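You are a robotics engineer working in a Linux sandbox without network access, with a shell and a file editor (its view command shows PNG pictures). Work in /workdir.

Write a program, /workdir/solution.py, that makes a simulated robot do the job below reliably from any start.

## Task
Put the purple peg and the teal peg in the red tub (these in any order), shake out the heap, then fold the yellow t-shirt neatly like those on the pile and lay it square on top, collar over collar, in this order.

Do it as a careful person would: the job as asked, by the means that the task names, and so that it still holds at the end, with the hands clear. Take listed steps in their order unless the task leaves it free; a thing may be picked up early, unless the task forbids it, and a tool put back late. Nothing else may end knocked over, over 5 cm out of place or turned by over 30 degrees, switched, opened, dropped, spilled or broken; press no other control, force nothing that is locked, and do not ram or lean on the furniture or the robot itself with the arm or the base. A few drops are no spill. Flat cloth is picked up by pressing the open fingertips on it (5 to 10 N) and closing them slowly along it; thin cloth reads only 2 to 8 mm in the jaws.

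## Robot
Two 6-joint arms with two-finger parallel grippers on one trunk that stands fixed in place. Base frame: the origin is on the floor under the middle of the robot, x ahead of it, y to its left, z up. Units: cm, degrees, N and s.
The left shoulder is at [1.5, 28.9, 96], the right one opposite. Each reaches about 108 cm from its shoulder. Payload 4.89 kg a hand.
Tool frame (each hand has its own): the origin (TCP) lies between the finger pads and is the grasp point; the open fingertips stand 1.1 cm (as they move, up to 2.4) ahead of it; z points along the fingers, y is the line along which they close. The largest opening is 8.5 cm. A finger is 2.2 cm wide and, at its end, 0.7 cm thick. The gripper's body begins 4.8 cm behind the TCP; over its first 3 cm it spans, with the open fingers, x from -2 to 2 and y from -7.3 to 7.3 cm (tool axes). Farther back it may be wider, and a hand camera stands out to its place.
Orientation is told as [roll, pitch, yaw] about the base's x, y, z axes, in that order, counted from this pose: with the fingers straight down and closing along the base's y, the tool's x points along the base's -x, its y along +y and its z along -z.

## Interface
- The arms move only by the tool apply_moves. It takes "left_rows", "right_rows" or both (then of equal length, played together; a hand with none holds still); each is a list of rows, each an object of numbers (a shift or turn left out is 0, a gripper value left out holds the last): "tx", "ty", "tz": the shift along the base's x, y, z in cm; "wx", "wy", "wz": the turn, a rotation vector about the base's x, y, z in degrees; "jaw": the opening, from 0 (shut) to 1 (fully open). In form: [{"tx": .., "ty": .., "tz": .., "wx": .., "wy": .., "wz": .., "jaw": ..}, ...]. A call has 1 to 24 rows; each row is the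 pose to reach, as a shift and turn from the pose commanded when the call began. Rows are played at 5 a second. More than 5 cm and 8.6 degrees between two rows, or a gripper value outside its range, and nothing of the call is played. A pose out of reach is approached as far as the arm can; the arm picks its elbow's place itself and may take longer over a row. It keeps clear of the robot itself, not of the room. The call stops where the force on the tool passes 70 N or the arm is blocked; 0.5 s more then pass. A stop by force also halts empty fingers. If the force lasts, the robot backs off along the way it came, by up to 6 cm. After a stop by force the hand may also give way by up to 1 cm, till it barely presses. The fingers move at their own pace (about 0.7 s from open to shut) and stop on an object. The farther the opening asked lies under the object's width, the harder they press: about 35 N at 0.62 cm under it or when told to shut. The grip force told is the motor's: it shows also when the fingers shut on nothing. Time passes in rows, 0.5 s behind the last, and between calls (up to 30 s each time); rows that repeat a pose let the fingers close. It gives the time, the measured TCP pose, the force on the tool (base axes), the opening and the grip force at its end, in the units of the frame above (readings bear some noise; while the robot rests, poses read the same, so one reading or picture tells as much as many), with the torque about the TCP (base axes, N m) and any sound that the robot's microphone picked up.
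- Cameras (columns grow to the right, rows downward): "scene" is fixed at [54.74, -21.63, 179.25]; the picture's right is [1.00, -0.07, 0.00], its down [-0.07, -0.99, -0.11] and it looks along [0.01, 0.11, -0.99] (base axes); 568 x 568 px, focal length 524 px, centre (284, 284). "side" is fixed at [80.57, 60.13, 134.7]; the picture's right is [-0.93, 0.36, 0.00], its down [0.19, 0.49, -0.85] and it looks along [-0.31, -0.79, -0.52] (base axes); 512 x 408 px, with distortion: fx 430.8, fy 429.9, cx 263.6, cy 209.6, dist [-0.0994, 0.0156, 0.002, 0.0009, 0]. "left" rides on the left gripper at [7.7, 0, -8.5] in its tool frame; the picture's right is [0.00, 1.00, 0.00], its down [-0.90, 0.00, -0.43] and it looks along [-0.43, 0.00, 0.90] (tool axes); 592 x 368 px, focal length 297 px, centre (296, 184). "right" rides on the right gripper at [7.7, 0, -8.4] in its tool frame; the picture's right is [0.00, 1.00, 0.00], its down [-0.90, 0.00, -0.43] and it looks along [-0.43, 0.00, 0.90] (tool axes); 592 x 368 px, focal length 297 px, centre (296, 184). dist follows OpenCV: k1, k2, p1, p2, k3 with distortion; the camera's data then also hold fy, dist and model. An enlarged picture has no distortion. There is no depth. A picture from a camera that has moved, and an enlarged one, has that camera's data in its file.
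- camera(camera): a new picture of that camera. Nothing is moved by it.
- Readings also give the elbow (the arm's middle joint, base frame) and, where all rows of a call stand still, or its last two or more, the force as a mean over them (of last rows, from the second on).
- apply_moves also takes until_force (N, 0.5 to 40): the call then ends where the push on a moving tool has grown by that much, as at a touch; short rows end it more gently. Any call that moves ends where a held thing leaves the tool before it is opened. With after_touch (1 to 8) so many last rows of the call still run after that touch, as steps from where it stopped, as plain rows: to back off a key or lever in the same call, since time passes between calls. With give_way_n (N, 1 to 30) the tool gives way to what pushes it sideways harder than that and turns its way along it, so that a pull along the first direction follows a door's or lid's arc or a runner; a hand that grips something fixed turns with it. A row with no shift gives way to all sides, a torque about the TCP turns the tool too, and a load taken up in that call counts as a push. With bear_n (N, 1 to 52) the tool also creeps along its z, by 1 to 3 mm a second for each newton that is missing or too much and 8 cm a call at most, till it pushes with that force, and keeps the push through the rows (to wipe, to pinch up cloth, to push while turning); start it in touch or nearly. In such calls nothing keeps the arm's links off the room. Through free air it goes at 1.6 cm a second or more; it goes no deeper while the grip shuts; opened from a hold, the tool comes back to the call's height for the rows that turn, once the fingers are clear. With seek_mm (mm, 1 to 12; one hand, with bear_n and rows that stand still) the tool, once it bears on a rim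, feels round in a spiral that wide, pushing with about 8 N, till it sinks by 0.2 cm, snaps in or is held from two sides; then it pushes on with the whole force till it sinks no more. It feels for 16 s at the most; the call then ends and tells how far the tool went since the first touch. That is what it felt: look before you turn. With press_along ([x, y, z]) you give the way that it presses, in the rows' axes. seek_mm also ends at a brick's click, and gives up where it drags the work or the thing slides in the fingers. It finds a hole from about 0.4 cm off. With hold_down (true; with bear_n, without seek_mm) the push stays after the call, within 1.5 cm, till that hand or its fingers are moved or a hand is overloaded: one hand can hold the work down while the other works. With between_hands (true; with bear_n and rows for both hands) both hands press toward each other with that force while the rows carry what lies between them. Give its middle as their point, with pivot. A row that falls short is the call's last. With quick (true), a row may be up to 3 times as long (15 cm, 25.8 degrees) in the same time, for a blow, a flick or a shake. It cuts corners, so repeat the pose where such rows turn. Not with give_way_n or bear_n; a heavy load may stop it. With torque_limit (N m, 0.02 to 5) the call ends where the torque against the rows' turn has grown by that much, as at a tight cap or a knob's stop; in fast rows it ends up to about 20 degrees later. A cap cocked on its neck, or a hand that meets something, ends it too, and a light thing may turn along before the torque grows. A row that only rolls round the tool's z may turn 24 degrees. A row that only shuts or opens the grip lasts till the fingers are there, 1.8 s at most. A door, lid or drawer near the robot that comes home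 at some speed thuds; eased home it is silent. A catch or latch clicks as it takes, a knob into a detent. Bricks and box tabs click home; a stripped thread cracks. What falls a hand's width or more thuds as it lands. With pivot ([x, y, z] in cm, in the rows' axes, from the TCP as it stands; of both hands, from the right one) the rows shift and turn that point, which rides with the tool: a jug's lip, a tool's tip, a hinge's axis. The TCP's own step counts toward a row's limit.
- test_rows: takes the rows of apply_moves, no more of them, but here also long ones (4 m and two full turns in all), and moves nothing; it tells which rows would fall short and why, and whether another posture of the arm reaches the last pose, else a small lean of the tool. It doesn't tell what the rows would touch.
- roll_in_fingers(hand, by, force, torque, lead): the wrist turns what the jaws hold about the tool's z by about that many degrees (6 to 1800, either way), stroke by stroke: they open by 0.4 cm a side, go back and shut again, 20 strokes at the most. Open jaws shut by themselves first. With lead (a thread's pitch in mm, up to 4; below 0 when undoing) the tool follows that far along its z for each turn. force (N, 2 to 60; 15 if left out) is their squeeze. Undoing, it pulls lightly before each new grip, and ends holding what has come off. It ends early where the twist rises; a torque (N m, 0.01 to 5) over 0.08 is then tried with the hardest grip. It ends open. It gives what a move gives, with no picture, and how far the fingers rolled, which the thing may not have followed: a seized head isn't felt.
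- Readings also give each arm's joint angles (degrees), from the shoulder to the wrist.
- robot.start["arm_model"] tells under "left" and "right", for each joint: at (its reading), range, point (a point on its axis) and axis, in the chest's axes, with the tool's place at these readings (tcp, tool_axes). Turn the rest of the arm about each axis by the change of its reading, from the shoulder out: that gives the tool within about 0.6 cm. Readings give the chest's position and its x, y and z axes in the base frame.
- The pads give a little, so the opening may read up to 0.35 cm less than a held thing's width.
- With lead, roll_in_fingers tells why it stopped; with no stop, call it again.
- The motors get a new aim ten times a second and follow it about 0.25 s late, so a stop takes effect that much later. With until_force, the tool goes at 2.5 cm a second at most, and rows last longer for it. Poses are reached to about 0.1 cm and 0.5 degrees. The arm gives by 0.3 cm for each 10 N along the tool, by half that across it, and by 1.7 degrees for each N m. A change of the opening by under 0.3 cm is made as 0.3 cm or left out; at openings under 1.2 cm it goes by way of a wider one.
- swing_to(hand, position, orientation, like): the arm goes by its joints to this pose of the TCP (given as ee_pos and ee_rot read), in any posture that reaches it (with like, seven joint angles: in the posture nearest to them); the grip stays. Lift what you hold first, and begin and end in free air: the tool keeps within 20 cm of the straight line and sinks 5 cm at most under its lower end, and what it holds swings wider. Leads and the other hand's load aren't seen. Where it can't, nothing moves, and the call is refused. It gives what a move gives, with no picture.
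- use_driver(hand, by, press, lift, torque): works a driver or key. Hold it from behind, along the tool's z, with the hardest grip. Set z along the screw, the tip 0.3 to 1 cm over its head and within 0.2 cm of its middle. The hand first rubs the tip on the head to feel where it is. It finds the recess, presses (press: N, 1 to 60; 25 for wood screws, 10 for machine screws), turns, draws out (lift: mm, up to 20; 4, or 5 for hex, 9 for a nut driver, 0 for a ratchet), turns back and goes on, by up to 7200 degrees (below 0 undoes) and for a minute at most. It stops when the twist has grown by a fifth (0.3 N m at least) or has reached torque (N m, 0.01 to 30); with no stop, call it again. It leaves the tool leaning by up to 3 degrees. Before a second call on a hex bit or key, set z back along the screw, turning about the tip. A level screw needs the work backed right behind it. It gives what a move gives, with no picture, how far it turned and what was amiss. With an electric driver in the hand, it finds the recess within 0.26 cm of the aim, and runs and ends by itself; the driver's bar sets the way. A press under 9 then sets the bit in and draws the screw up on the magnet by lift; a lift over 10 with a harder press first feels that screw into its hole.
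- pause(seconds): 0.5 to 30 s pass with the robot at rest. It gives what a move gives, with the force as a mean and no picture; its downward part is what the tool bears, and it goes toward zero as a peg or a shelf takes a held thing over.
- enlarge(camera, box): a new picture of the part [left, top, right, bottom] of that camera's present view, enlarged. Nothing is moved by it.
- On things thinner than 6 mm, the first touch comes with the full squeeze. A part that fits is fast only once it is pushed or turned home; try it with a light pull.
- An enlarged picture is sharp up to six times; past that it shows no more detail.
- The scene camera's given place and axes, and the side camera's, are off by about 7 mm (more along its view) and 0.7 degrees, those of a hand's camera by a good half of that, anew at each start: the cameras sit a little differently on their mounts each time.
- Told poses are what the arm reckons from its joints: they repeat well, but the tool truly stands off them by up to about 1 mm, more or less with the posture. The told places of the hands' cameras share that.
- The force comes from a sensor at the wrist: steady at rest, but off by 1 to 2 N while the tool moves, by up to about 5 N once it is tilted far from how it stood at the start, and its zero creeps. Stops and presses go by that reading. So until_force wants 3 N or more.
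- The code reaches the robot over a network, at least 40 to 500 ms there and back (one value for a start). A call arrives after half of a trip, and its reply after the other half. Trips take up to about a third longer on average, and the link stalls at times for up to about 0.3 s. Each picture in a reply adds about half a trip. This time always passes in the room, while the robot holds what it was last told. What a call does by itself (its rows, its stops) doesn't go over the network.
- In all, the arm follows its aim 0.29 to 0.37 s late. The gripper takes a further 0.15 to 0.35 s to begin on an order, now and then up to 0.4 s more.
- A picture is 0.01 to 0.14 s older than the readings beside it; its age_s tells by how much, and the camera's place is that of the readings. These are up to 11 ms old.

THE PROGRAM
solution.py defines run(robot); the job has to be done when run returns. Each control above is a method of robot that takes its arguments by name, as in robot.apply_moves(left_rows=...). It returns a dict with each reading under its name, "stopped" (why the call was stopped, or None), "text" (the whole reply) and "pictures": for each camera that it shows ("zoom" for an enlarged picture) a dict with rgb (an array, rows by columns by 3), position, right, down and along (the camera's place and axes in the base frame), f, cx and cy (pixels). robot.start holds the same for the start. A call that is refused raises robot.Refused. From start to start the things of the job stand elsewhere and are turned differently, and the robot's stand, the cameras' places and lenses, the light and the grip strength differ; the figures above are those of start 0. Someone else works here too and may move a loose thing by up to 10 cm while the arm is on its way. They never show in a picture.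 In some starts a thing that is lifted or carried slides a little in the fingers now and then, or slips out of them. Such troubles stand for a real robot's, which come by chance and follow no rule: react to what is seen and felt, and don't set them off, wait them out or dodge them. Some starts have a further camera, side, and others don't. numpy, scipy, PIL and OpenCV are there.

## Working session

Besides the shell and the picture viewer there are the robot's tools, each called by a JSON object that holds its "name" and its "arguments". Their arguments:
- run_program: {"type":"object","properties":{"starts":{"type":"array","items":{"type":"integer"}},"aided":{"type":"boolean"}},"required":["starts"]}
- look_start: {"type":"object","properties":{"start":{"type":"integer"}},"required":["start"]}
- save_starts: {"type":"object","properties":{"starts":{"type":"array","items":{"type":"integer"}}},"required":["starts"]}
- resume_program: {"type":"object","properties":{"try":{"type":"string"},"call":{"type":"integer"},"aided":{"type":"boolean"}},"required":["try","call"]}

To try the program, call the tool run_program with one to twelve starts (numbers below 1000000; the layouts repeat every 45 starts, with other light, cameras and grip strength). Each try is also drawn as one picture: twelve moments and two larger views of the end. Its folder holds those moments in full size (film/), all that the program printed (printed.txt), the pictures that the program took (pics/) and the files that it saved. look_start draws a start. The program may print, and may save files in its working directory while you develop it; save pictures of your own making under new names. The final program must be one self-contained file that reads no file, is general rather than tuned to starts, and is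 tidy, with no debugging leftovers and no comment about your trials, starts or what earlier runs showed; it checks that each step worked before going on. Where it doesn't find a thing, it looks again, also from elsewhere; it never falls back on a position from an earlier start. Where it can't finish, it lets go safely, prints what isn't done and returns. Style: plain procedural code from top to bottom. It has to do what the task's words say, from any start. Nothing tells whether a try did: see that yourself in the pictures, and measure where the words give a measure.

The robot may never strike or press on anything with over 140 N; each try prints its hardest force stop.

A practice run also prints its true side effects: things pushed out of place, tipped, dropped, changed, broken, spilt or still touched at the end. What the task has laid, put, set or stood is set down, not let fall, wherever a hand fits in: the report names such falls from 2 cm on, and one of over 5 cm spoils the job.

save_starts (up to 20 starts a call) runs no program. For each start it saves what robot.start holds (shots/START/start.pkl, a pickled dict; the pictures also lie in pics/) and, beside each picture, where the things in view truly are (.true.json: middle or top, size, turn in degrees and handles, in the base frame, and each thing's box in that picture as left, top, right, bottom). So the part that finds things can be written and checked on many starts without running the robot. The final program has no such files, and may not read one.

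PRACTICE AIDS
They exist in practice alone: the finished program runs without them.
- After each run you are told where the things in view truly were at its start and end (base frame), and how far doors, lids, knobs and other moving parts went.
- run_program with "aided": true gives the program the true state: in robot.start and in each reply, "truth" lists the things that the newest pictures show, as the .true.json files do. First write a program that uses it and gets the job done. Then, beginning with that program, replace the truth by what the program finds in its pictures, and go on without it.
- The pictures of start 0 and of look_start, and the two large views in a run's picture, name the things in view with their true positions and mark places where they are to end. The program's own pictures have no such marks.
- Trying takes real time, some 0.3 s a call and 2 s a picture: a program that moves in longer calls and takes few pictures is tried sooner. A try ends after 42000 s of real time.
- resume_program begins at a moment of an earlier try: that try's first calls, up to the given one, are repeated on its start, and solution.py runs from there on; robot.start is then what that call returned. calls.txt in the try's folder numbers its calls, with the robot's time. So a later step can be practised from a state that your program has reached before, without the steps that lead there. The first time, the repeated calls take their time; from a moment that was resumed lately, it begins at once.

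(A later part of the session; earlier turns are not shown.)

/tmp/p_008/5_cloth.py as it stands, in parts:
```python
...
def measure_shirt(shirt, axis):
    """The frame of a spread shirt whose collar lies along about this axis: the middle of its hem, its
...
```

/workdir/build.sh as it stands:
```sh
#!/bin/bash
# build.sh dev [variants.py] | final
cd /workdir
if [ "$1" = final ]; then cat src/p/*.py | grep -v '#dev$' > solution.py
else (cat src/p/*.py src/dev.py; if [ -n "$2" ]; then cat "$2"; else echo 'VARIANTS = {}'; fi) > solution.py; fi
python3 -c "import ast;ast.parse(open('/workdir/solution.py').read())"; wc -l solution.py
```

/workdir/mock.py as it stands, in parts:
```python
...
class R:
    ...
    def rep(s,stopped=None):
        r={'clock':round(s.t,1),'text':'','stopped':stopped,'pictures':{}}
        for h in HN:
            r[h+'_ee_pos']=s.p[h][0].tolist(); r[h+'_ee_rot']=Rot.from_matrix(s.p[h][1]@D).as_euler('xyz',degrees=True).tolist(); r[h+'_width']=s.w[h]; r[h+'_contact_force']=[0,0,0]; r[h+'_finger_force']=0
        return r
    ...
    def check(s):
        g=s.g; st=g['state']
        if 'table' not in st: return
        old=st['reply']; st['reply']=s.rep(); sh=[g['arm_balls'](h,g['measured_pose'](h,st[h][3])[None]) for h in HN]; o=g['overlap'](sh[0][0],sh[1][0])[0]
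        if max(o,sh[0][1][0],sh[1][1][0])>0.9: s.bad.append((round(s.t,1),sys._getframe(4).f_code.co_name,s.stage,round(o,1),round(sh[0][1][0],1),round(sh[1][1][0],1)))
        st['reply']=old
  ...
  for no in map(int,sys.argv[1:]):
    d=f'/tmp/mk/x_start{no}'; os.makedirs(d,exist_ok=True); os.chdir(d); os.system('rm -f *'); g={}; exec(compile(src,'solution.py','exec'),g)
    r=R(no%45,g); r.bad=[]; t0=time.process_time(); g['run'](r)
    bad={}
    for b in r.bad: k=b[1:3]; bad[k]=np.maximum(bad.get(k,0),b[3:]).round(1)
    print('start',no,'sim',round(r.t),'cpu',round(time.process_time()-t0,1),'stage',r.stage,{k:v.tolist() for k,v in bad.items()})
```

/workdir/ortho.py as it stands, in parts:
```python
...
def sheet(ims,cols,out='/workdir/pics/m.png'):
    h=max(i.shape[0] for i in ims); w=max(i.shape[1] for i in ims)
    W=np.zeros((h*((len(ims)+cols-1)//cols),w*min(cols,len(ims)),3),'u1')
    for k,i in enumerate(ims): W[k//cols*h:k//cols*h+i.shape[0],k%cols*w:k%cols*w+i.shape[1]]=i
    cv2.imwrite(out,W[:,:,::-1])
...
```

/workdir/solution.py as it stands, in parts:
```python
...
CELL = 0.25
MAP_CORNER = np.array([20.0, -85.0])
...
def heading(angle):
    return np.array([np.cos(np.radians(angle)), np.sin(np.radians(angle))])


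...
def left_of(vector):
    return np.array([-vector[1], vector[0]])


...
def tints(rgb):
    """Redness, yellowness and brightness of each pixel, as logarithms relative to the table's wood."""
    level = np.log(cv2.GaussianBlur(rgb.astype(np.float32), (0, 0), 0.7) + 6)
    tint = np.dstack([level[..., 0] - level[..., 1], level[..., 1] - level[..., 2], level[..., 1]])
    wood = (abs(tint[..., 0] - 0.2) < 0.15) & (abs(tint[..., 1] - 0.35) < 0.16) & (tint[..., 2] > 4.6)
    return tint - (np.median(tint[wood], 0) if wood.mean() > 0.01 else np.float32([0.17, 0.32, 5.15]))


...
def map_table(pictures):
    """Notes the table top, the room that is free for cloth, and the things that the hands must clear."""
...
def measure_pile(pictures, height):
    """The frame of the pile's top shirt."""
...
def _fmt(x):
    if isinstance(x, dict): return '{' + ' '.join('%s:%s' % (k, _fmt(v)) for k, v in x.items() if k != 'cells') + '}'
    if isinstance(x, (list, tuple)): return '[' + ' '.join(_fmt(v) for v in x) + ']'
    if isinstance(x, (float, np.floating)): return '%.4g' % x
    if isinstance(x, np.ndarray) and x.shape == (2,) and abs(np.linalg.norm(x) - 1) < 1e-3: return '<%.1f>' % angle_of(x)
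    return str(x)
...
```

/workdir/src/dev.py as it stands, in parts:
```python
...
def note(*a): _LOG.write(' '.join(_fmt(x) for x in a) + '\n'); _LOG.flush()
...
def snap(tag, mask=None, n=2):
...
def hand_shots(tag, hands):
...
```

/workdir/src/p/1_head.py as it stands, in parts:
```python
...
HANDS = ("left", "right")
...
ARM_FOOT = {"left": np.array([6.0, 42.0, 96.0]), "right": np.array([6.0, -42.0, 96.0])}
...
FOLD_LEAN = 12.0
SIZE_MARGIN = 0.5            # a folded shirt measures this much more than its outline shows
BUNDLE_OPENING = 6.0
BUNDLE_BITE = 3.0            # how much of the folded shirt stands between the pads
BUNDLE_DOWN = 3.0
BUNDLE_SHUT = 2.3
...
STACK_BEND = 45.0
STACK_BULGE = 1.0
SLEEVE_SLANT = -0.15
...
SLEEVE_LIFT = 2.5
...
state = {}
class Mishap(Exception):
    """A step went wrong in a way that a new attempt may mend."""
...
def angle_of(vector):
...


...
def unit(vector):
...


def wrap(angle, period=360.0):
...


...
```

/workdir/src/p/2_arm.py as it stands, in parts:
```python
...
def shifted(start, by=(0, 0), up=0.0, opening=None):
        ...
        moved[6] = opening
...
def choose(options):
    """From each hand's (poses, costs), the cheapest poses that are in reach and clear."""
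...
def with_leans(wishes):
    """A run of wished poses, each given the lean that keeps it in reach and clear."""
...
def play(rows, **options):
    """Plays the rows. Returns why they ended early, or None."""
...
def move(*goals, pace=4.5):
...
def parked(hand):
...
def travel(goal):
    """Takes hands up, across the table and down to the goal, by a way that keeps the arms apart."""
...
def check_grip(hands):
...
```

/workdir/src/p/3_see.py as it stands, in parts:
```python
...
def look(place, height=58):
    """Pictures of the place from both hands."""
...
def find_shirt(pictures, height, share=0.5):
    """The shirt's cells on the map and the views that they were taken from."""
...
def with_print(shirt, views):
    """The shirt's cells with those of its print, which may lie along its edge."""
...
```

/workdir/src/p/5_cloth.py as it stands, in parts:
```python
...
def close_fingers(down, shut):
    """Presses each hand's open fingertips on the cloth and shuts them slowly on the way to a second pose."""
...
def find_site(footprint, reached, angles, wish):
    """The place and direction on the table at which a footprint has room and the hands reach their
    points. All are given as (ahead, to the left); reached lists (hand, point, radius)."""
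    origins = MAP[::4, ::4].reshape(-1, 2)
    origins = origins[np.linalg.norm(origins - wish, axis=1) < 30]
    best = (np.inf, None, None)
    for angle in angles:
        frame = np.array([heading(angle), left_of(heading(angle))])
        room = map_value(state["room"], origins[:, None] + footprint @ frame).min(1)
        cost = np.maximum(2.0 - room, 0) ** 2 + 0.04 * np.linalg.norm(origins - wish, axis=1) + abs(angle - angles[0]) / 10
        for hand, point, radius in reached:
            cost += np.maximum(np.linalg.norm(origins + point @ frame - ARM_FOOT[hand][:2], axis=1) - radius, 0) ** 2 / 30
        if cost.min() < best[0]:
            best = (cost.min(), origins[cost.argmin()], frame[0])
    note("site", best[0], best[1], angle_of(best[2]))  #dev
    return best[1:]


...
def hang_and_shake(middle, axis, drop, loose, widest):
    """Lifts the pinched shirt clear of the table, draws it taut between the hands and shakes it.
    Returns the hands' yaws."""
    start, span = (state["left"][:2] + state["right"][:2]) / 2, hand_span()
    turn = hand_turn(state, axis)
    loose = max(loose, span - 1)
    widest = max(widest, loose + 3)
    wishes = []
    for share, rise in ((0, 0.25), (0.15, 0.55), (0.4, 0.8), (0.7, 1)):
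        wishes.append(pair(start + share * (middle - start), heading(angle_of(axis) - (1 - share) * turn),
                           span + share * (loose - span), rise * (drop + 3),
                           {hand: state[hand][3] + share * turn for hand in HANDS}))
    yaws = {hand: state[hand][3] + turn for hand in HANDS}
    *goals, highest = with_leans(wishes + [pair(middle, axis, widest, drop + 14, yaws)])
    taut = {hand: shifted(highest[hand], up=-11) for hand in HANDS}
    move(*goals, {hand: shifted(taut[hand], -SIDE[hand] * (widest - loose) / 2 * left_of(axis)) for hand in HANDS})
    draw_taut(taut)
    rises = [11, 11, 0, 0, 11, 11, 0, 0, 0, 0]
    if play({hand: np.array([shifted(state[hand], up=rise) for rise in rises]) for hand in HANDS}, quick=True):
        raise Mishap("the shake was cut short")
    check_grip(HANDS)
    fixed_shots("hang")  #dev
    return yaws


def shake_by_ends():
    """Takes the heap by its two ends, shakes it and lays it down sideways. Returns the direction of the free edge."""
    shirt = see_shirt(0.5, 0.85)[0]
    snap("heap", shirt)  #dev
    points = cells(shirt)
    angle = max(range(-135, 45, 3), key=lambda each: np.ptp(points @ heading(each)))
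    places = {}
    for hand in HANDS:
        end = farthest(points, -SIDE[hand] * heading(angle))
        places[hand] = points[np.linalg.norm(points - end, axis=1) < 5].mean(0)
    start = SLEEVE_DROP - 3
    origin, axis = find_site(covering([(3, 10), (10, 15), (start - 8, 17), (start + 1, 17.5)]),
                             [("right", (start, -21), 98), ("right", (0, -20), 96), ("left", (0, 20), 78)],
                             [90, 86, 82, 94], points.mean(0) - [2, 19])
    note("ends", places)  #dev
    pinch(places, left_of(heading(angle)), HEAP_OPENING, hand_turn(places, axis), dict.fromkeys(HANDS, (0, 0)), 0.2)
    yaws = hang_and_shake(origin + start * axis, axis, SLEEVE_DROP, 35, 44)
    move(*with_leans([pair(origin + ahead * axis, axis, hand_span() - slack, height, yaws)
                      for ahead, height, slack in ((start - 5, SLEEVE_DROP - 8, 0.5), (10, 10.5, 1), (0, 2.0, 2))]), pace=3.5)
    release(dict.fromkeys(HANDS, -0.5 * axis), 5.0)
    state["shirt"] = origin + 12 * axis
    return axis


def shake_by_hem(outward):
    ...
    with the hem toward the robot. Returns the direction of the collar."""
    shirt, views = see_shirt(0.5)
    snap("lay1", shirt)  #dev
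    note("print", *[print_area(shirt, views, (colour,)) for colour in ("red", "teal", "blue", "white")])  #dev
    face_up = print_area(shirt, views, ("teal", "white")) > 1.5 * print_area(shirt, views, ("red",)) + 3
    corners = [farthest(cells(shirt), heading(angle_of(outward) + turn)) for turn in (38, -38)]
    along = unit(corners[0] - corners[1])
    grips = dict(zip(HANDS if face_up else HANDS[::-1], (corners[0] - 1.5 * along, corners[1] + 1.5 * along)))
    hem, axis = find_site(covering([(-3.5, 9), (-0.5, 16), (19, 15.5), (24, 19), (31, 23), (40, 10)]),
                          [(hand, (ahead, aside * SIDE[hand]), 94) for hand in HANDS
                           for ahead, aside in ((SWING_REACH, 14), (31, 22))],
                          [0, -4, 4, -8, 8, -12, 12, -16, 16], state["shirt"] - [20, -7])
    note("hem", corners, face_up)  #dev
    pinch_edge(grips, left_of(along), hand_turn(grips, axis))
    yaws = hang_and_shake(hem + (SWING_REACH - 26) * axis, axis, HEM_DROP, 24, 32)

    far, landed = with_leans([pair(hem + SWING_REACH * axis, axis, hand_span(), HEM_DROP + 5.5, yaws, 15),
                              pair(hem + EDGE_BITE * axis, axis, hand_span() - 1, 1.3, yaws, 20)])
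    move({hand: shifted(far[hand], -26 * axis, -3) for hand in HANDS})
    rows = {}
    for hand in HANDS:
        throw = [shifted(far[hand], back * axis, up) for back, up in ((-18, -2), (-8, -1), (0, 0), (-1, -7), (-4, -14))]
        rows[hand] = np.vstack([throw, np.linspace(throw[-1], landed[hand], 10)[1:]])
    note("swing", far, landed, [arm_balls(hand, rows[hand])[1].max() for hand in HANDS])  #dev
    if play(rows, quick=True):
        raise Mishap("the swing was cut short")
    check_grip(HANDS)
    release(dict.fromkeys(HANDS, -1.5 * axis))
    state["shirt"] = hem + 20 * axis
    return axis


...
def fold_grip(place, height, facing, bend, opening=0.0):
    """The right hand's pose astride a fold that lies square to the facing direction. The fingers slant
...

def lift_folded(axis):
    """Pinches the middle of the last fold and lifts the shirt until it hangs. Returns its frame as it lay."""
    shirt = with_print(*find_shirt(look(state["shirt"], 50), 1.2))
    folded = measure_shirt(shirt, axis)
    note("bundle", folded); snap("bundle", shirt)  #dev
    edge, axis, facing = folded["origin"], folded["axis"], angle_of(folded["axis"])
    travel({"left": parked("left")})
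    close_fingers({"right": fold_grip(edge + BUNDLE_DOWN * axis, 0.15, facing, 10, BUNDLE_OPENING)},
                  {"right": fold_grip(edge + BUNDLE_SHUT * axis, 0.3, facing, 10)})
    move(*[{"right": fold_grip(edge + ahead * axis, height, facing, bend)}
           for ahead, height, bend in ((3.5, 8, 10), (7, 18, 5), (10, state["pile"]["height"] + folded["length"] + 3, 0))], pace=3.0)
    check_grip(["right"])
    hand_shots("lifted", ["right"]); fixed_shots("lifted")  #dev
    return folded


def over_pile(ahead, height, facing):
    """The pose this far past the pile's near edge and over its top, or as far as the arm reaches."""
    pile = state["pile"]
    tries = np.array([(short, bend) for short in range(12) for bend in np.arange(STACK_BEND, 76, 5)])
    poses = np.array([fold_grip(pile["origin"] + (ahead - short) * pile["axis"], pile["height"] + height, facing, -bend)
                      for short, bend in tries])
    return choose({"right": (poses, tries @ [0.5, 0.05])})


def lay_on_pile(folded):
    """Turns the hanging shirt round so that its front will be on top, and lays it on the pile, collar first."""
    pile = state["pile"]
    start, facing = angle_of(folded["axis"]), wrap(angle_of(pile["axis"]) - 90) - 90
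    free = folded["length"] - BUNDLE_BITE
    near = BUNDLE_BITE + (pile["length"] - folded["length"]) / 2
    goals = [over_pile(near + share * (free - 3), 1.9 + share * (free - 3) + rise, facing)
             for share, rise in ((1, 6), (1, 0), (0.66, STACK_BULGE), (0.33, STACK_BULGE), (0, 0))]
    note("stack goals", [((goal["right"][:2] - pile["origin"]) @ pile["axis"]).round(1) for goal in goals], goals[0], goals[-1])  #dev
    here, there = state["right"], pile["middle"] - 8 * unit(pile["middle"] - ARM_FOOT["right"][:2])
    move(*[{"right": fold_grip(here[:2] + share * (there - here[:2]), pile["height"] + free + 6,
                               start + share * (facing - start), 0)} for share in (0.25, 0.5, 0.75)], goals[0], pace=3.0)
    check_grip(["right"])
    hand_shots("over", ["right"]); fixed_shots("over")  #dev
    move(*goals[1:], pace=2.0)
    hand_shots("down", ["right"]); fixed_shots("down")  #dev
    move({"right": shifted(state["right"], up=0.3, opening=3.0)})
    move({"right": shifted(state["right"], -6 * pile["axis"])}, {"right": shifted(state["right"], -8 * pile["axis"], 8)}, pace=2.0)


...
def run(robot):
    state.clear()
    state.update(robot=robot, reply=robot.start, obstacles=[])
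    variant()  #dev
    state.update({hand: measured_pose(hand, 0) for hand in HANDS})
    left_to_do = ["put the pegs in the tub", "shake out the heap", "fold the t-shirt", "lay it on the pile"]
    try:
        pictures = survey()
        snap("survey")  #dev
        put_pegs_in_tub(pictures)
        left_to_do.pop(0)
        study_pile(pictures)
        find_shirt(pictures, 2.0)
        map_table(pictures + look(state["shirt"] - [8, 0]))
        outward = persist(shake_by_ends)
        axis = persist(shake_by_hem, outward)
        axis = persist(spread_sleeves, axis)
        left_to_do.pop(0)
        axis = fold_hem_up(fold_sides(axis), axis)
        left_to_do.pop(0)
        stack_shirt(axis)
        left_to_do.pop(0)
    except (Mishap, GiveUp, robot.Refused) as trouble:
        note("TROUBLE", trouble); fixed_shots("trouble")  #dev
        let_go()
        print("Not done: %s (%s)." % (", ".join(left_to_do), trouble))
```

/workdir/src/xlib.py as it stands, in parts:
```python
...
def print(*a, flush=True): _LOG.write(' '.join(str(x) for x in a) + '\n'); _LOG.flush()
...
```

```bash
cd /workdir; python3 - <<'E'
def cut(f,a,b,new):
    s=open(f).read(); i=s.index(a); j=s.index(b,i) if b else len(s); open(f,'w').write(s[:i]+new+s[j:])
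C='src/p/5_cloth.py'
cut(C,"def lift_folded","    check_grip([\"right\"])\n    hand_shots(\"lifted\"",'''def carrying(place, height, facing, bends, back):
    """The goal with a fold grip at the place, with the first of the bends at which the arm reaches it,
    or else as little short of the place as need be, in the direction back."""
    tries = np.array([(short, bend) for short in range(25) for bend in bends])
    poses = np.array([fold_grip(place + short * back, height, facing, bend) for short, bend in tries])
    return choose({"right": (poses, abs(tries) @ [0.5, 0.05])})


def lift_folded(axis):
    """Pinches the middle of the last fold and lifts the shirt until it hangs. Returns its frame as it lay."""
    shirt = with_print(*find_shirt(look(state["shirt"], 50), 1.2))
    folded = measure_shirt(shirt, axis)
    note("bundle", folded); snap("bundle", shirt)  #dev
    edge, axis, facing = folded["origin"], folded["axis"], angle_of(folded["axis"])
    travel({"left": parked("left")})
    close_fingers({"right": fold_grip(edge + BUNDLE_DOWN * axis, 0.15, facing, 10, BUNDLE_OPENING)},
                  {"right": fold_grip(edge + BUNDLE_SHUT * axis, 0.3, facing, 10)})
    move(*[carrying(edge + ahead * axis, height, facing, (10, 15, 20), -axis)
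           for ahead, height in ((3.5, 8), (6, 18), (6, state["pile"]["height"] + folded["length"] + 3))], pace=3.0)
''')
cut(C,"def over_pile","    check_grip([\"right\"])\n    hand_shots(\"over\"",'''def lay_on_pile(folded):
    """Turns the hanging shirt round so that its front will be on top, and lays it on the pile, collar first."""
    pile = state["pile"]
    start, facing = angle_of(folded["axis"]), wrap(angle_of(pile["axis"]) - 90) - 90
    near = BUNDLE_BITE + (pile["length"] - folded["length"]) / 2
    run_out = folded["length"] - BUNDLE_BITE - 3
    goals = [carrying(pile["origin"] + (near + share * run_out) * pile["axis"], pile["height"] + 1.9 + share * run_out + rise,
                      facing, -np.arange(STACK_BEND, 76, 5), -pile["axis"])
             for share, rise in ((1, 7), (1, 0), (0.66, STACK_BULGE), (0.33, STACK_BULGE), (0, 0))]
    note("stack goals", [((goal["right"][:2] - pile["origin"]) @ pile["axis"]).round(1) for goal in goals], goals[0], goals[-1])  #dev
    here, turning = state["right"], []
    for share in (0.2, 0.4, 0.6, 0.8):
        place = here[:2] + share * (pile["middle"] - here[:2])
        turning.append(carrying(place, here[2] - state["table"], start + share * (facing - start), [0],
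                                unit(ARM_FOOT["right"][:2] - place)))
    move(*turning, goals[0], pace=3.0)
''')
s=open('mock.py').read()
s=s.replace("s.bad.append((round(s.t,1),sys._getframe(4).f_code.co_name,","s.bad.append((round(s.t,1),[f for f in (sys._getframe(i).f_code.co_name for i in (3,4,5)) if f not in('play','move')][0],")
s=s.replace("for b in r.bad: k=","for b in [b for b in r.bad if 'peg' not in b[1]]: k=")
open('mock.py','w').write(s)
E
cat > mockall.sh <<'E'
cd /workdir; (python3 mock.py 0 1 2 3 4 5 6 7 8 9 > /tmp/a.txt 2>&1 & python3 mock.py 10 11 12 13 14 15 16 17 18 19 > /tmp/b.txt 2>&1; wait); cat /tmp/a.txt /tmp/b.txt | cut -c1-330
E
chmod +x mockall.sh; ./build.sh dev; ./mockall.sh; for n in 4 10 16 3; do echo == $n; grep -E "TIGHT|^swing|^site|^stack|^laid|^pile felt" /tmp/mk/x_start$n/log.txt | cut -c1-300; done
```

```text
1230 solution.py
start 0 sim 238 cpu 3.9 stage 7 {('hang_and_shake', 1): [0.0, 2.0, 0.0]}
start 1 sim 225 cpu 3.6 stage 7 {}
start 2 sim 222 cpu 3.7 stage 7 {('hang_and_shake', 1): [0.0, 1.7, 0.9]}
start 3 sim 233 cpu 3.8 stage 7 {('hang_and_shake', 1): [0.0, 1.3, 0.4]}
start 4 sim 236 cpu 3.9 stage 7 {('hang_and_shake', 1): [0.0, 2.6, 0.0]}
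start 5 sim 232 cpu 3.9 stage 7 {('close_fingers', 2): [0.0, 1.3, 0.0]}
start 6 sim 232 cpu 4.1 stage 7 {('close_fingers', 1): [0.0, 1.8, 0.0]}
start 7 sim 229 cpu 3.8 stage 7 {}
start 8 sim 237 cpu 4.4 stage 7 {}
start 9 sim 229 cpu 3.9 stage 7 {('travel', 3): [0.0, 0.0, 1.2], ('close_fingers', 3): [0.0, 0.0, 1.2]}
start 10 sim 236 cpu 3.8 stage 7 {('shake_by_ends', 0): [0.0, 0.0, 0.9], ('release', 1): [0.1, 0.0, 1.3], ('hang_and_shake', 1): [0.0, 0.0, 1.0], ('close_fingers', 3): [0.0, 0.9, 0.0]}
start 11 sim 233 cpu 3.9 stage 7 {('hang_and_shake', 1): [0.0, 1.1, 0.0]}
start 12 sim 235 cpu 3.8 stage 7 {}
start 13 sim 224 cpu 3.7 stage 7 {}
start 14 sim 232 cpu 3.7 stage 7 {}
start 15 sim 228 cpu 3.8 stage 7 {('feel', 0): [0.0, 0.0, 2.4], ('hang_and_shake', 1): [0.0, 1.2, 0.0], ('travel', 3): [0.0, 0.0, 1.5], ('close_fingers', 3): [0.0, 0.0, 1.5]}
start 16 sim 227 cpu 3.8 stage 7 {('hang_and_shake', 1): [0.0, 1.1, 0.0], ('travel', 3): [0.0, 0.0, 1.6], ('close_fingers', 3): [0.0, 0.0, 1.6]}
start 17 sim 230 cpu 4.1 stage 7 {('hang_and_shake', 1): [0.0, 1.6, 0.0]}
start 18 sim 225 cpu 3.8 stage 7 {}
start 19 sim 232 cpu 4.0 stage 7 {('hang_and_shake', 1): [0.0, 2.1, 0.0]}
== 4
pile felt {origin:[ 89.5 -60.2] axis:<48.0> width:19.51 length:23.67 middle:[ 97.4 -51.4] sides:[9.821 9.877] area:465.8 height:4.2}
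site 0.4821 [ 72. -23.] 90
site 0.5413 [ 55. -16.] 0
swing {left:[ 91.  -2. 119. -90.  35. -15.   0.] right:[ 91. -30. 119. -90.  20.   0.   0.]} {left:[ 57.7  -2.5  75.3 -90.   30.   -5.    0. ] right:[ 57.7 -29.5  75.3 -90.   20.    0.    0. ]} [0 0]
stack goals [20.8 20.8 14.7 8.7 2.8] {right:[103.9 -45.1 105.7 -54.7  51.6   7.9   0. ]} {right:[ 91.8 -58.5  80.7 -54.7  51.6   7.9   0. ]}
laid {origin:[ 89.8 -61.1] axis:<48.0> width:19.74 length:23.92 middle:[ 97.8 -52.2] sides:[9.938 9.946] area:475.2} off [-0.4 -0.8]
== 10
pile felt {origin:[100.1 -42.5] axis:<48.1> width:19.87 length:23.97 middle:[108.1 -33.6] sides:[9.996 9.992] area:479.4 height:3.934}
site 5.194 [ 81. -25.] 82
  TIGHT shake_by_ends<persist overlap 0 strain [0 0.7008] [ 61.2 -22.2  76.  -24.3   0.  -10.    0. ] [100.8 -27.8  76.   -4.3  40.  -30.    0. ]
  TIGHT release<shake_by_ends overlap 0 strain [0 0.6031] [ 61.1 -22.7  76.3 -24.3  -5.  -20.    5. ] [100.7 -28.3  76.3  -4.3  30.  -50.    5. ]
site 10.46 [70. -3.] -4
swing {left:[106.9   8.6 119.  -94.   65.  -21.    0. ] right:[104.9 -19.6 119.  -94.   50.    9.    0. ]} {left:[ 73.6  10.5  75.3 -94.   30.    8.6   0. ] right:[ 71.7 -16.8  75.3 -94.   30.    3.6   0. ]} [0 0]
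stack goals [20.1 21.1 14.9 8.9 2.9] {right:[113.9 -28.  105.5 -61.4  66.   18.3   0. ]} {right:[102.5 -40.7  80.4 -54.7  51.6   8.    0. ]}
laid {origin:[100.4 -43.4] axis:<48.0> width:20.32 length:24.44 middle:[108.6 -34.4] sides:[10.23 10.22] area:498.8} off [-0.2 -0.9]
== 16
pile felt {origin:[ 92.1 -54.9] axis:<48.0> width:19.57 length:23.73 middle:[100.1 -46.1] sides:[9.849 9.851] area:467.8 height:4.139}
site 0.8568 [ 74. -24.] 86
site 1.757 [ 62. -13.] 4
swing {left:[ 96.9   3.6 119.   94.3  40.  -19.    0. ] right:[ 98.9 -24.5 119.  114.3  35.    1.    0. ]} {left:[63.7  0.7 75.3 94.3 30.   6.4  0. ] right:[ 65.6 -26.4  75.3 114.3  25.    1.4   0. ]} [0 0]
  TIGHT pinch<pinch_edge overlap 0 strain [0 1.302] [90.9 10.4 74.   4.   0.   0.   4.2] [63.7  2.  74.5 24.  25.6 11.4  4.2]
stack goals [20.9 20.9 14.7 8.8 2.8] {right:[106.5 -39.8 105.7 -54.6  51.6   8.    0. ]} {right:[ 94.4 -53.2  80.6 -54.6  51.6   8.    0. ]}
laid {origin:[ 92.4 -55.8] axis:<48.1> width:19.86 length:24.01 middle:[100.4 -46.9] sides:[10.02 10.02] area:480.2} off [-0.3 -0.8]
== 3
pile felt {origin:[ 99.2 -55. ] axis:<48.0> width:19.84 length:23.95 middle:[107.2 -46.1] sides:[9.99 10.05] area:478.4 height:3.961}
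site 1.744 [ 76. -21.] 86
site 2.558 [ 64. -10.] 0
swing {left:[100.    4.2 119.   90.   50.  -10.    0. ] right:[100.  -24.2 119.   90.   35.   15.    0. ]} {left:[66.7  3.7 75.3 90.  30.  -5.   0. ] right:[ 66.7 -23.7  75.3  90.   25.    5.    0. ]} [0 0]
stack goals [21 21 14.9 8.9 3] {right:[113.6 -39.8 105.4 -57.8  58.7  13.4   0. ]} {right:[101.6 -53.2  80.4 -54.6  51.6   8.    0. ]}
laid {origin:[ 99.5 -56. ] axis:<48.1> width:20.32 length:24.43 middle:[107.7 -46.9] sides:[10.22 10.23] area:498.8} off [-0.2 -0.9]
```

```bash
cd /workdir; sed -i 's/covering(\[(3, 10), (10, 15), (start - 8, 17), (start + 1, 17.5)\])/covering([(3, 10), (10, 15), (start - 8, 16.5), (start - 0.5, 16.5)])/; s/covering(\[(-3.5, 9), (-0.5, 16), (19, 15.5)/covering([(-3.5, 9), (-0.5, 16.5), (2, 17.5), (6, 16), (19, 15.5)/' src/p/5_cloth.py; ./build.sh dev; cat > /tmp/dbg.py <<'E'
import sys,os; sys.path.insert(0,'/workdir'); import mock,numpy as np
from mock import *
def check(s):
    g=s.g; st=g['state']
    if 'table' not in st: return
    old=st['reply']; st['reply']=s.rep()
    for h in HN:
        p=g['measured_pose'](h,st[h][3]); b,x=g['arm_balls'](h,p[None])
        if x[0]>0.9 and s.stage>0:
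            low=b[0,6:]; out=[]
            for hh,d in st['obstacles']:
                gap=np.hypot(np.maximum(g['map_value'](d,low),0),np.maximum(low[:,2]-74-hh,0)); v=g['BALLS'][6:,7]+.6-gap
                if v.max()>0.2: out.append((hh,int(v.argmax())+6,round(v.max(),1)))
            print(s.stage,h,p.round(1),x.round(1),out)
    st['reply']=old
R.check=check
for no in map(int,sys.argv[1:]):
    d=f'/tmp/mk/x_start{no}'; os.chdir(d); os.system('rm -f *'); g={}; exec(compile(src,'solution.py','exec'),g); print('==',no)
    r=R(no%45,g); g['run'](r)
E
python3 /tmp/dbg.py 4 0 19 6 16 5
```

```text
1230 solution.py
== 4
1 left [ 66.   -0.9 127.5 -90.    5.  -10.    0.4] [1.] []
1 left [ 66.   -0.9 127.5 -90.    5.  -10.    0.4] [1.] []
1 left [ 66.   -0.9 127.5 -90.    5.  -10.    0.4] [1.] []
1 left [ 66.   -0.9 127.5 -90.    5.  -10.    0.4] [1.] []
== 0
== 19
1 left [ 67.    6.1 127.5 -90.    5.    0.    0.4] [2.1] []
1 left [ 67.    6.1 127.5 -90.    5.    0.    0.4] [2.1] []
1 left [ 67.    6.1 127.5 -90.    5.    0.    0.4] [2.1] []
1 left [ 67.    6.1 127.5 -90.    5.    0.    0.4] [2.1] []
== 6
== 16
1 left [ 71.    0.7 127.5  94.3  10.  -10.    0.4] [2.3] []
1 left [ 71.    0.7 127.5  94.3  10.  -10.    0.4] [2.3] []
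1 left [ 71.    0.7 127.5  94.3  10.  -10.    0.4] [2.3] []
1 left [ 71.    0.7 127.5  94.3  10.  -10.    0.4] [2.3] []
== 5
2 left [95.6 10.  74.2  0.   8.   0.   1.4] [1.3] []
2 left [95.6 10.  74.2  0.   8.   0.   0.4] [1.3] []
```

```bash
cd /workdir; python3 - <<'E'
def cut(f,a,b,new):
    s=open(f).read(); i=s.index(a); j=s.index(b,i) if b else len(s); open(f,'w').write(s[:i]+new+s[j:])
C='src/p/5_cloth.py'
cut(C,"    rises = [11, 11","        raise Mishap(\"the shake was","""    high, = with_leans([{hand: shifted(state[hand], up=11) for hand in HANDS}])
    if play({hand: np.repeat([high[hand], state[hand]] * 2, (2, 2, 2, 4), 0) for hand in HANDS}, quick=True):
""")
E
cat > src/v11.py <<'E'
VARIANTS = {}
for _i, _n in enumerate([52, 54, 59, 49, 45, 62, 61, 46, 48, 55, 51, 56]):
    VARIANTS[_n] = dict(SLEEVE_SLANT=(-.15, .3)[_i // 2 % 2], SLEEVE_LIFT=(2.5, 2.5, 5.)[_i // 2 % 3], STACK_BEND=(45., 35., 55.)[_i % 3],
                        BUNDLE_PITCH=0. if _n in (52, 62) else 15. if _n in (54, 59) else 30.)
E
sed -i "s/^SHOTS = .*/SHOTS = ('taut', 'lifted', 'over', 'down', 'trouble')/" src/dev.py
./build.sh dev src/v11.py; ./mockall.sh; python3 mock.py 52 62 54
```

```text
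1233 solution.py
start 0 sim 232 cpu 4.0 stage 7 {}
start 1 sim 218 cpu 3.6 stage 7 {}
start 2 sim 216 cpu 3.7 stage 7 {}
start 3 sim 224 cpu 4.0 stage 7 {('close_fingers', 1): [0.0, 1.2, 0.0]}
start 4 sim 229 cpu 3.9 stage 7 {}
start 5 sim 226 cpu 3.8 stage 7 {('close_fingers', 2): [0.0, 1.3, 0.0]}
start 6 sim 226 cpu 4.0 stage 7 {}
start 7 sim 222 cpu 3.8 stage 7 {}
start 8 sim 231 cpu 4.1 stage 7 {}
start 9 sim 223 cpu 4.1 stage 7 {}
start 10 sim 230 cpu 4.0 stage 7 {('close_fingers', 3): [0.0, 0.9, 0.0]}
start 11 sim 223 cpu 3.8 stage 7 {}
start 12 sim 229 cpu 3.9 stage 7 {}
start 13 sim 219 cpu 3.6 stage 7 {}
start 14 sim 223 cpu 3.7 stage 7 {}
start 15 sim 221 cpu 3.7 stage 7 {('feel', 0): [0.0, 0.0, 2.4]}
start 16 sim 221 cpu 3.8 stage 7 {}
start 17 sim 223 cpu 3.7 stage 7 {}
start 18 sim 218 cpu 3.6 stage 7 {}
start 19 sim 225 cpu 3.8 stage 7 {}
start 52 sim 222 cpu 3.8 stage 7 {}
start 62 sim 224 cpu 4.0 stage 7 {}
start 54 sim 223 cpu 4.3 stage 7 {}
```

```bash
cd /workdir; cat > lib.py <<'E'
import os,glob,pickle,numpy as np,cv2
os.makedirs('/tmp/mk/y_start0',exist_ok=True); os.chdir('/tmp/mk/y_start0'); exec(open('/workdir/solution.py').read()); os.chdir('/workdir')
note=lambda *a:None
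def load(f):
    d=pickle.load(open(f,'rb')); ps=[]
    for c,p,w in d['pics']:
        p=dict(p); p['tint']=tints(p['rgb'])
        if w is not None:
            rows,columns=np.indices(p['rgb'].shape[:2]); p['tint'][((rows-p['cy'])/p['f']>0.13)&(abs(columns-p['cx'])/p['f']>(w/2-1)/10.8)]=np.nan
        ps.append(p)
    state['table']=d['table']; return d,ps
def last(run,n,tag): return sorted(glob.glob(f'/workdir/runs/{run}_start{n}/*_{tag}.pkl'))[-1]
def setup(run,n): d,ps=load(last(run,n,'survey')); map_table(ps); return d,ps
E
cat > /tmp/t.py <<'E'
import sys; sys.path.insert(0,'/workdir')
from lib import *
from ortho import sheet
ims=[]
for n in (0,1,10,14,16,17,19,3,4,7,8,9):
    setup('008',n)
    im=np.dstack([np.clip(state['room']*20+128,0,255).astype('u1')]*3); im[state['room']<0,0]=0
    for h,dd in state['obstacles']: im[(dd>0)&(dd<0.4)]=(255,0,255)
    d,ps=load(last('008',n,'pile')); t=d['truth']['folded blue t-shirt']; p=measure_pile(ps,4.2); v=heading(t['yaw']+90)
    print(n,'axis err %.1f'%wrap(angle_of(p['axis'])-t['yaw']-90),'L %.1f W %.1f'%(p['length'],p['width']),'mid err (v,left)',((p['middle']-t['centre'][:2])@np.column_stack([v,left_of(v)])).round(1))
    t=d['truth']['red tub']; c=np.array((t.get('centre') or t['top'])[:2]); e=heading(t['yaw'])
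    cv2.polylines(im,[np.int32([((c+i*7.5*e+j*4.5*left_of(e)-MAP_CORNER)/CELL)[::-1] for i,j in((1,1),(1,-1),(-1,-1),(-1,1))])],True,(255,0,0))
    ims.append(np.rot90(im)[60:520,40:420].copy())
    if n in(7,8,19):
        d,ps=load(last('008',n,'bundle')); s=with_print(*find_shirt(ps,1.2)); print('   bundle',_fmt(measure_shirt(s,heading(0))) if 0 else {k:np.round(v,2) for k,v in measure_shirt(s,heading(0)).items()})
    if n in(7,8):
        d,ps=load(last('008',n,'laid')); s=with_print(*find_shirt(ps,5.4)); print('   laid',{k:np.round(v,2) for k,v in measure_shirt(s,p['axis']).items()})
sheet(ims,4)
E
python3 /tmp/t.py
```

```text
0 axis err 0.7 L 21.0 W 17.3 mid err (v,left) [-0.6 -0.4]
1 axis err 1.3 L 21.2 W 17.2 mid err (v,left) [0.2 0. ]
10 axis err 0.7 L 21.0 W 17.4 mid err (v,left) [-0.9 -0. ]
14 axis err 1.7 L 20.7 W 17.0 mid err (v,left) [-0.8 -0.5]
16 axis err 1.3 L 21.3 W 17.3 mid err (v,left) [-0.2 -0.2]
17 axis err 0.5 L 20.7 W 17.2 mid err (v,left) [-0.4 -0.1]
19 axis err 0.8 L 20.6 W 17.0 mid err (v,left) [-0.5 -0.1]
   bundle {'origin': array([74. , -5.3]), 'axis': array([ 1., -0.]), 'width': np.float64(17.72), 'length': np.float64(20.11), 'middle': array([84. , -5.5]), 'sides': array([9. , 9.1]), 'area': np.float64(344.94)}
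3 axis err 1.7 L 20.2 W 16.8 mid err (v,left) [-1.2  0.1]
4 axis err 0.5 L 20.7 W 17.0 mid err (v,left) [-0.7 -0.1]
7 axis err 1.4 L 20.7 W 17.2 mid err (v,left) [-0.7  0.1]
   bundle {'origin': array([73.7, -6. ]), 'axis': array([1., 0.]), 'width': np.float64(17.83), 'length': np.float64(21.52), 'middle': array([84.4, -5.8]), 'sides': array([9.1, 9. ]), 'area': np.float64(363.31)}
   laid {'origin': array([ 82.1, -55.6]), 'axis': array([0.6, 0.8]), 'width': np.float64(17.04), 'length': np.float64(22.21), 'middle': array([ 88.9, -46.8]), 'sides': array([14.2,  8.8]), 'area': np.float64(374.31)}
8 axis err 0.6 L 20.7 W 17.3 mid err (v,left) [-0.8  0.1]
   bundle {'origin': array([73. , -8.4]), 'axis': array([ 1., -0.]), 'width': np.float64(18.85), 'length': np.float64(20.63), 'middle': array([83.3, -8.8]), 'sides': array([9.6, 9.8]), 'area': np.float64(381.44)}
   laid {'origin': array([ 85.8, -61. ]), 'axis': array([0.6, 0.8]), 'width': np.float64(17.14), 'length': np.float64(21.76), 'middle': array([ 92.4, -52.3]), 'sides': array([14.2, 10.1]), 'area': np.float64(350.31)}
9 axis err 0.6 L 21.3 W 17.6 mid err (v,left) [-0.8  0. ]
```

View /workdir/pics/m.png

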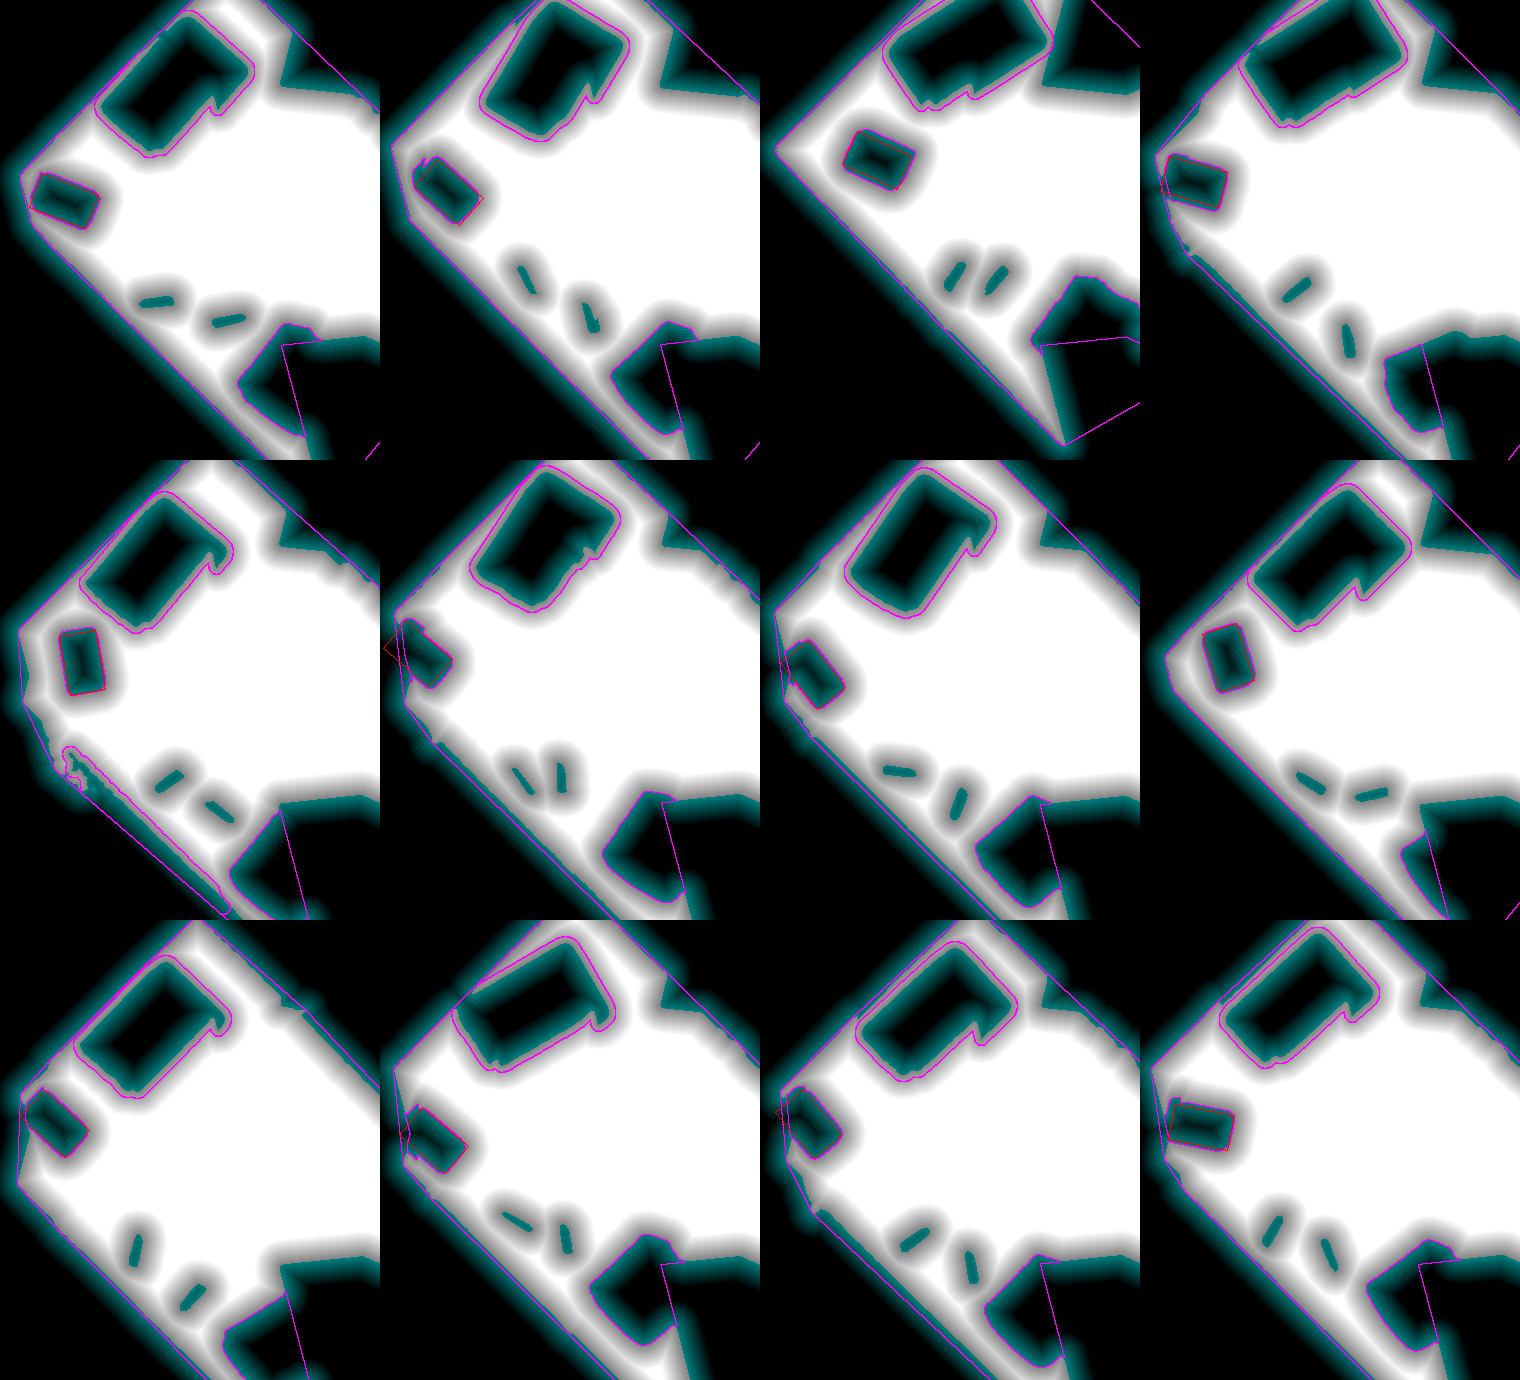

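```bash
cd /workdir; sed -i 's/^SIZE_MARGIN = 0.5 /SIZE_MARGIN = 1.0 /' src/p/1_head.py; ./build.sh dev src/v11.py; python3 mock.py 55
```

```text
1233 solution.py
start 55 sim 227 cpu 3.7 stage 7 {('close_fingers', 3): [0.0, 0.9, 0.0]}
```

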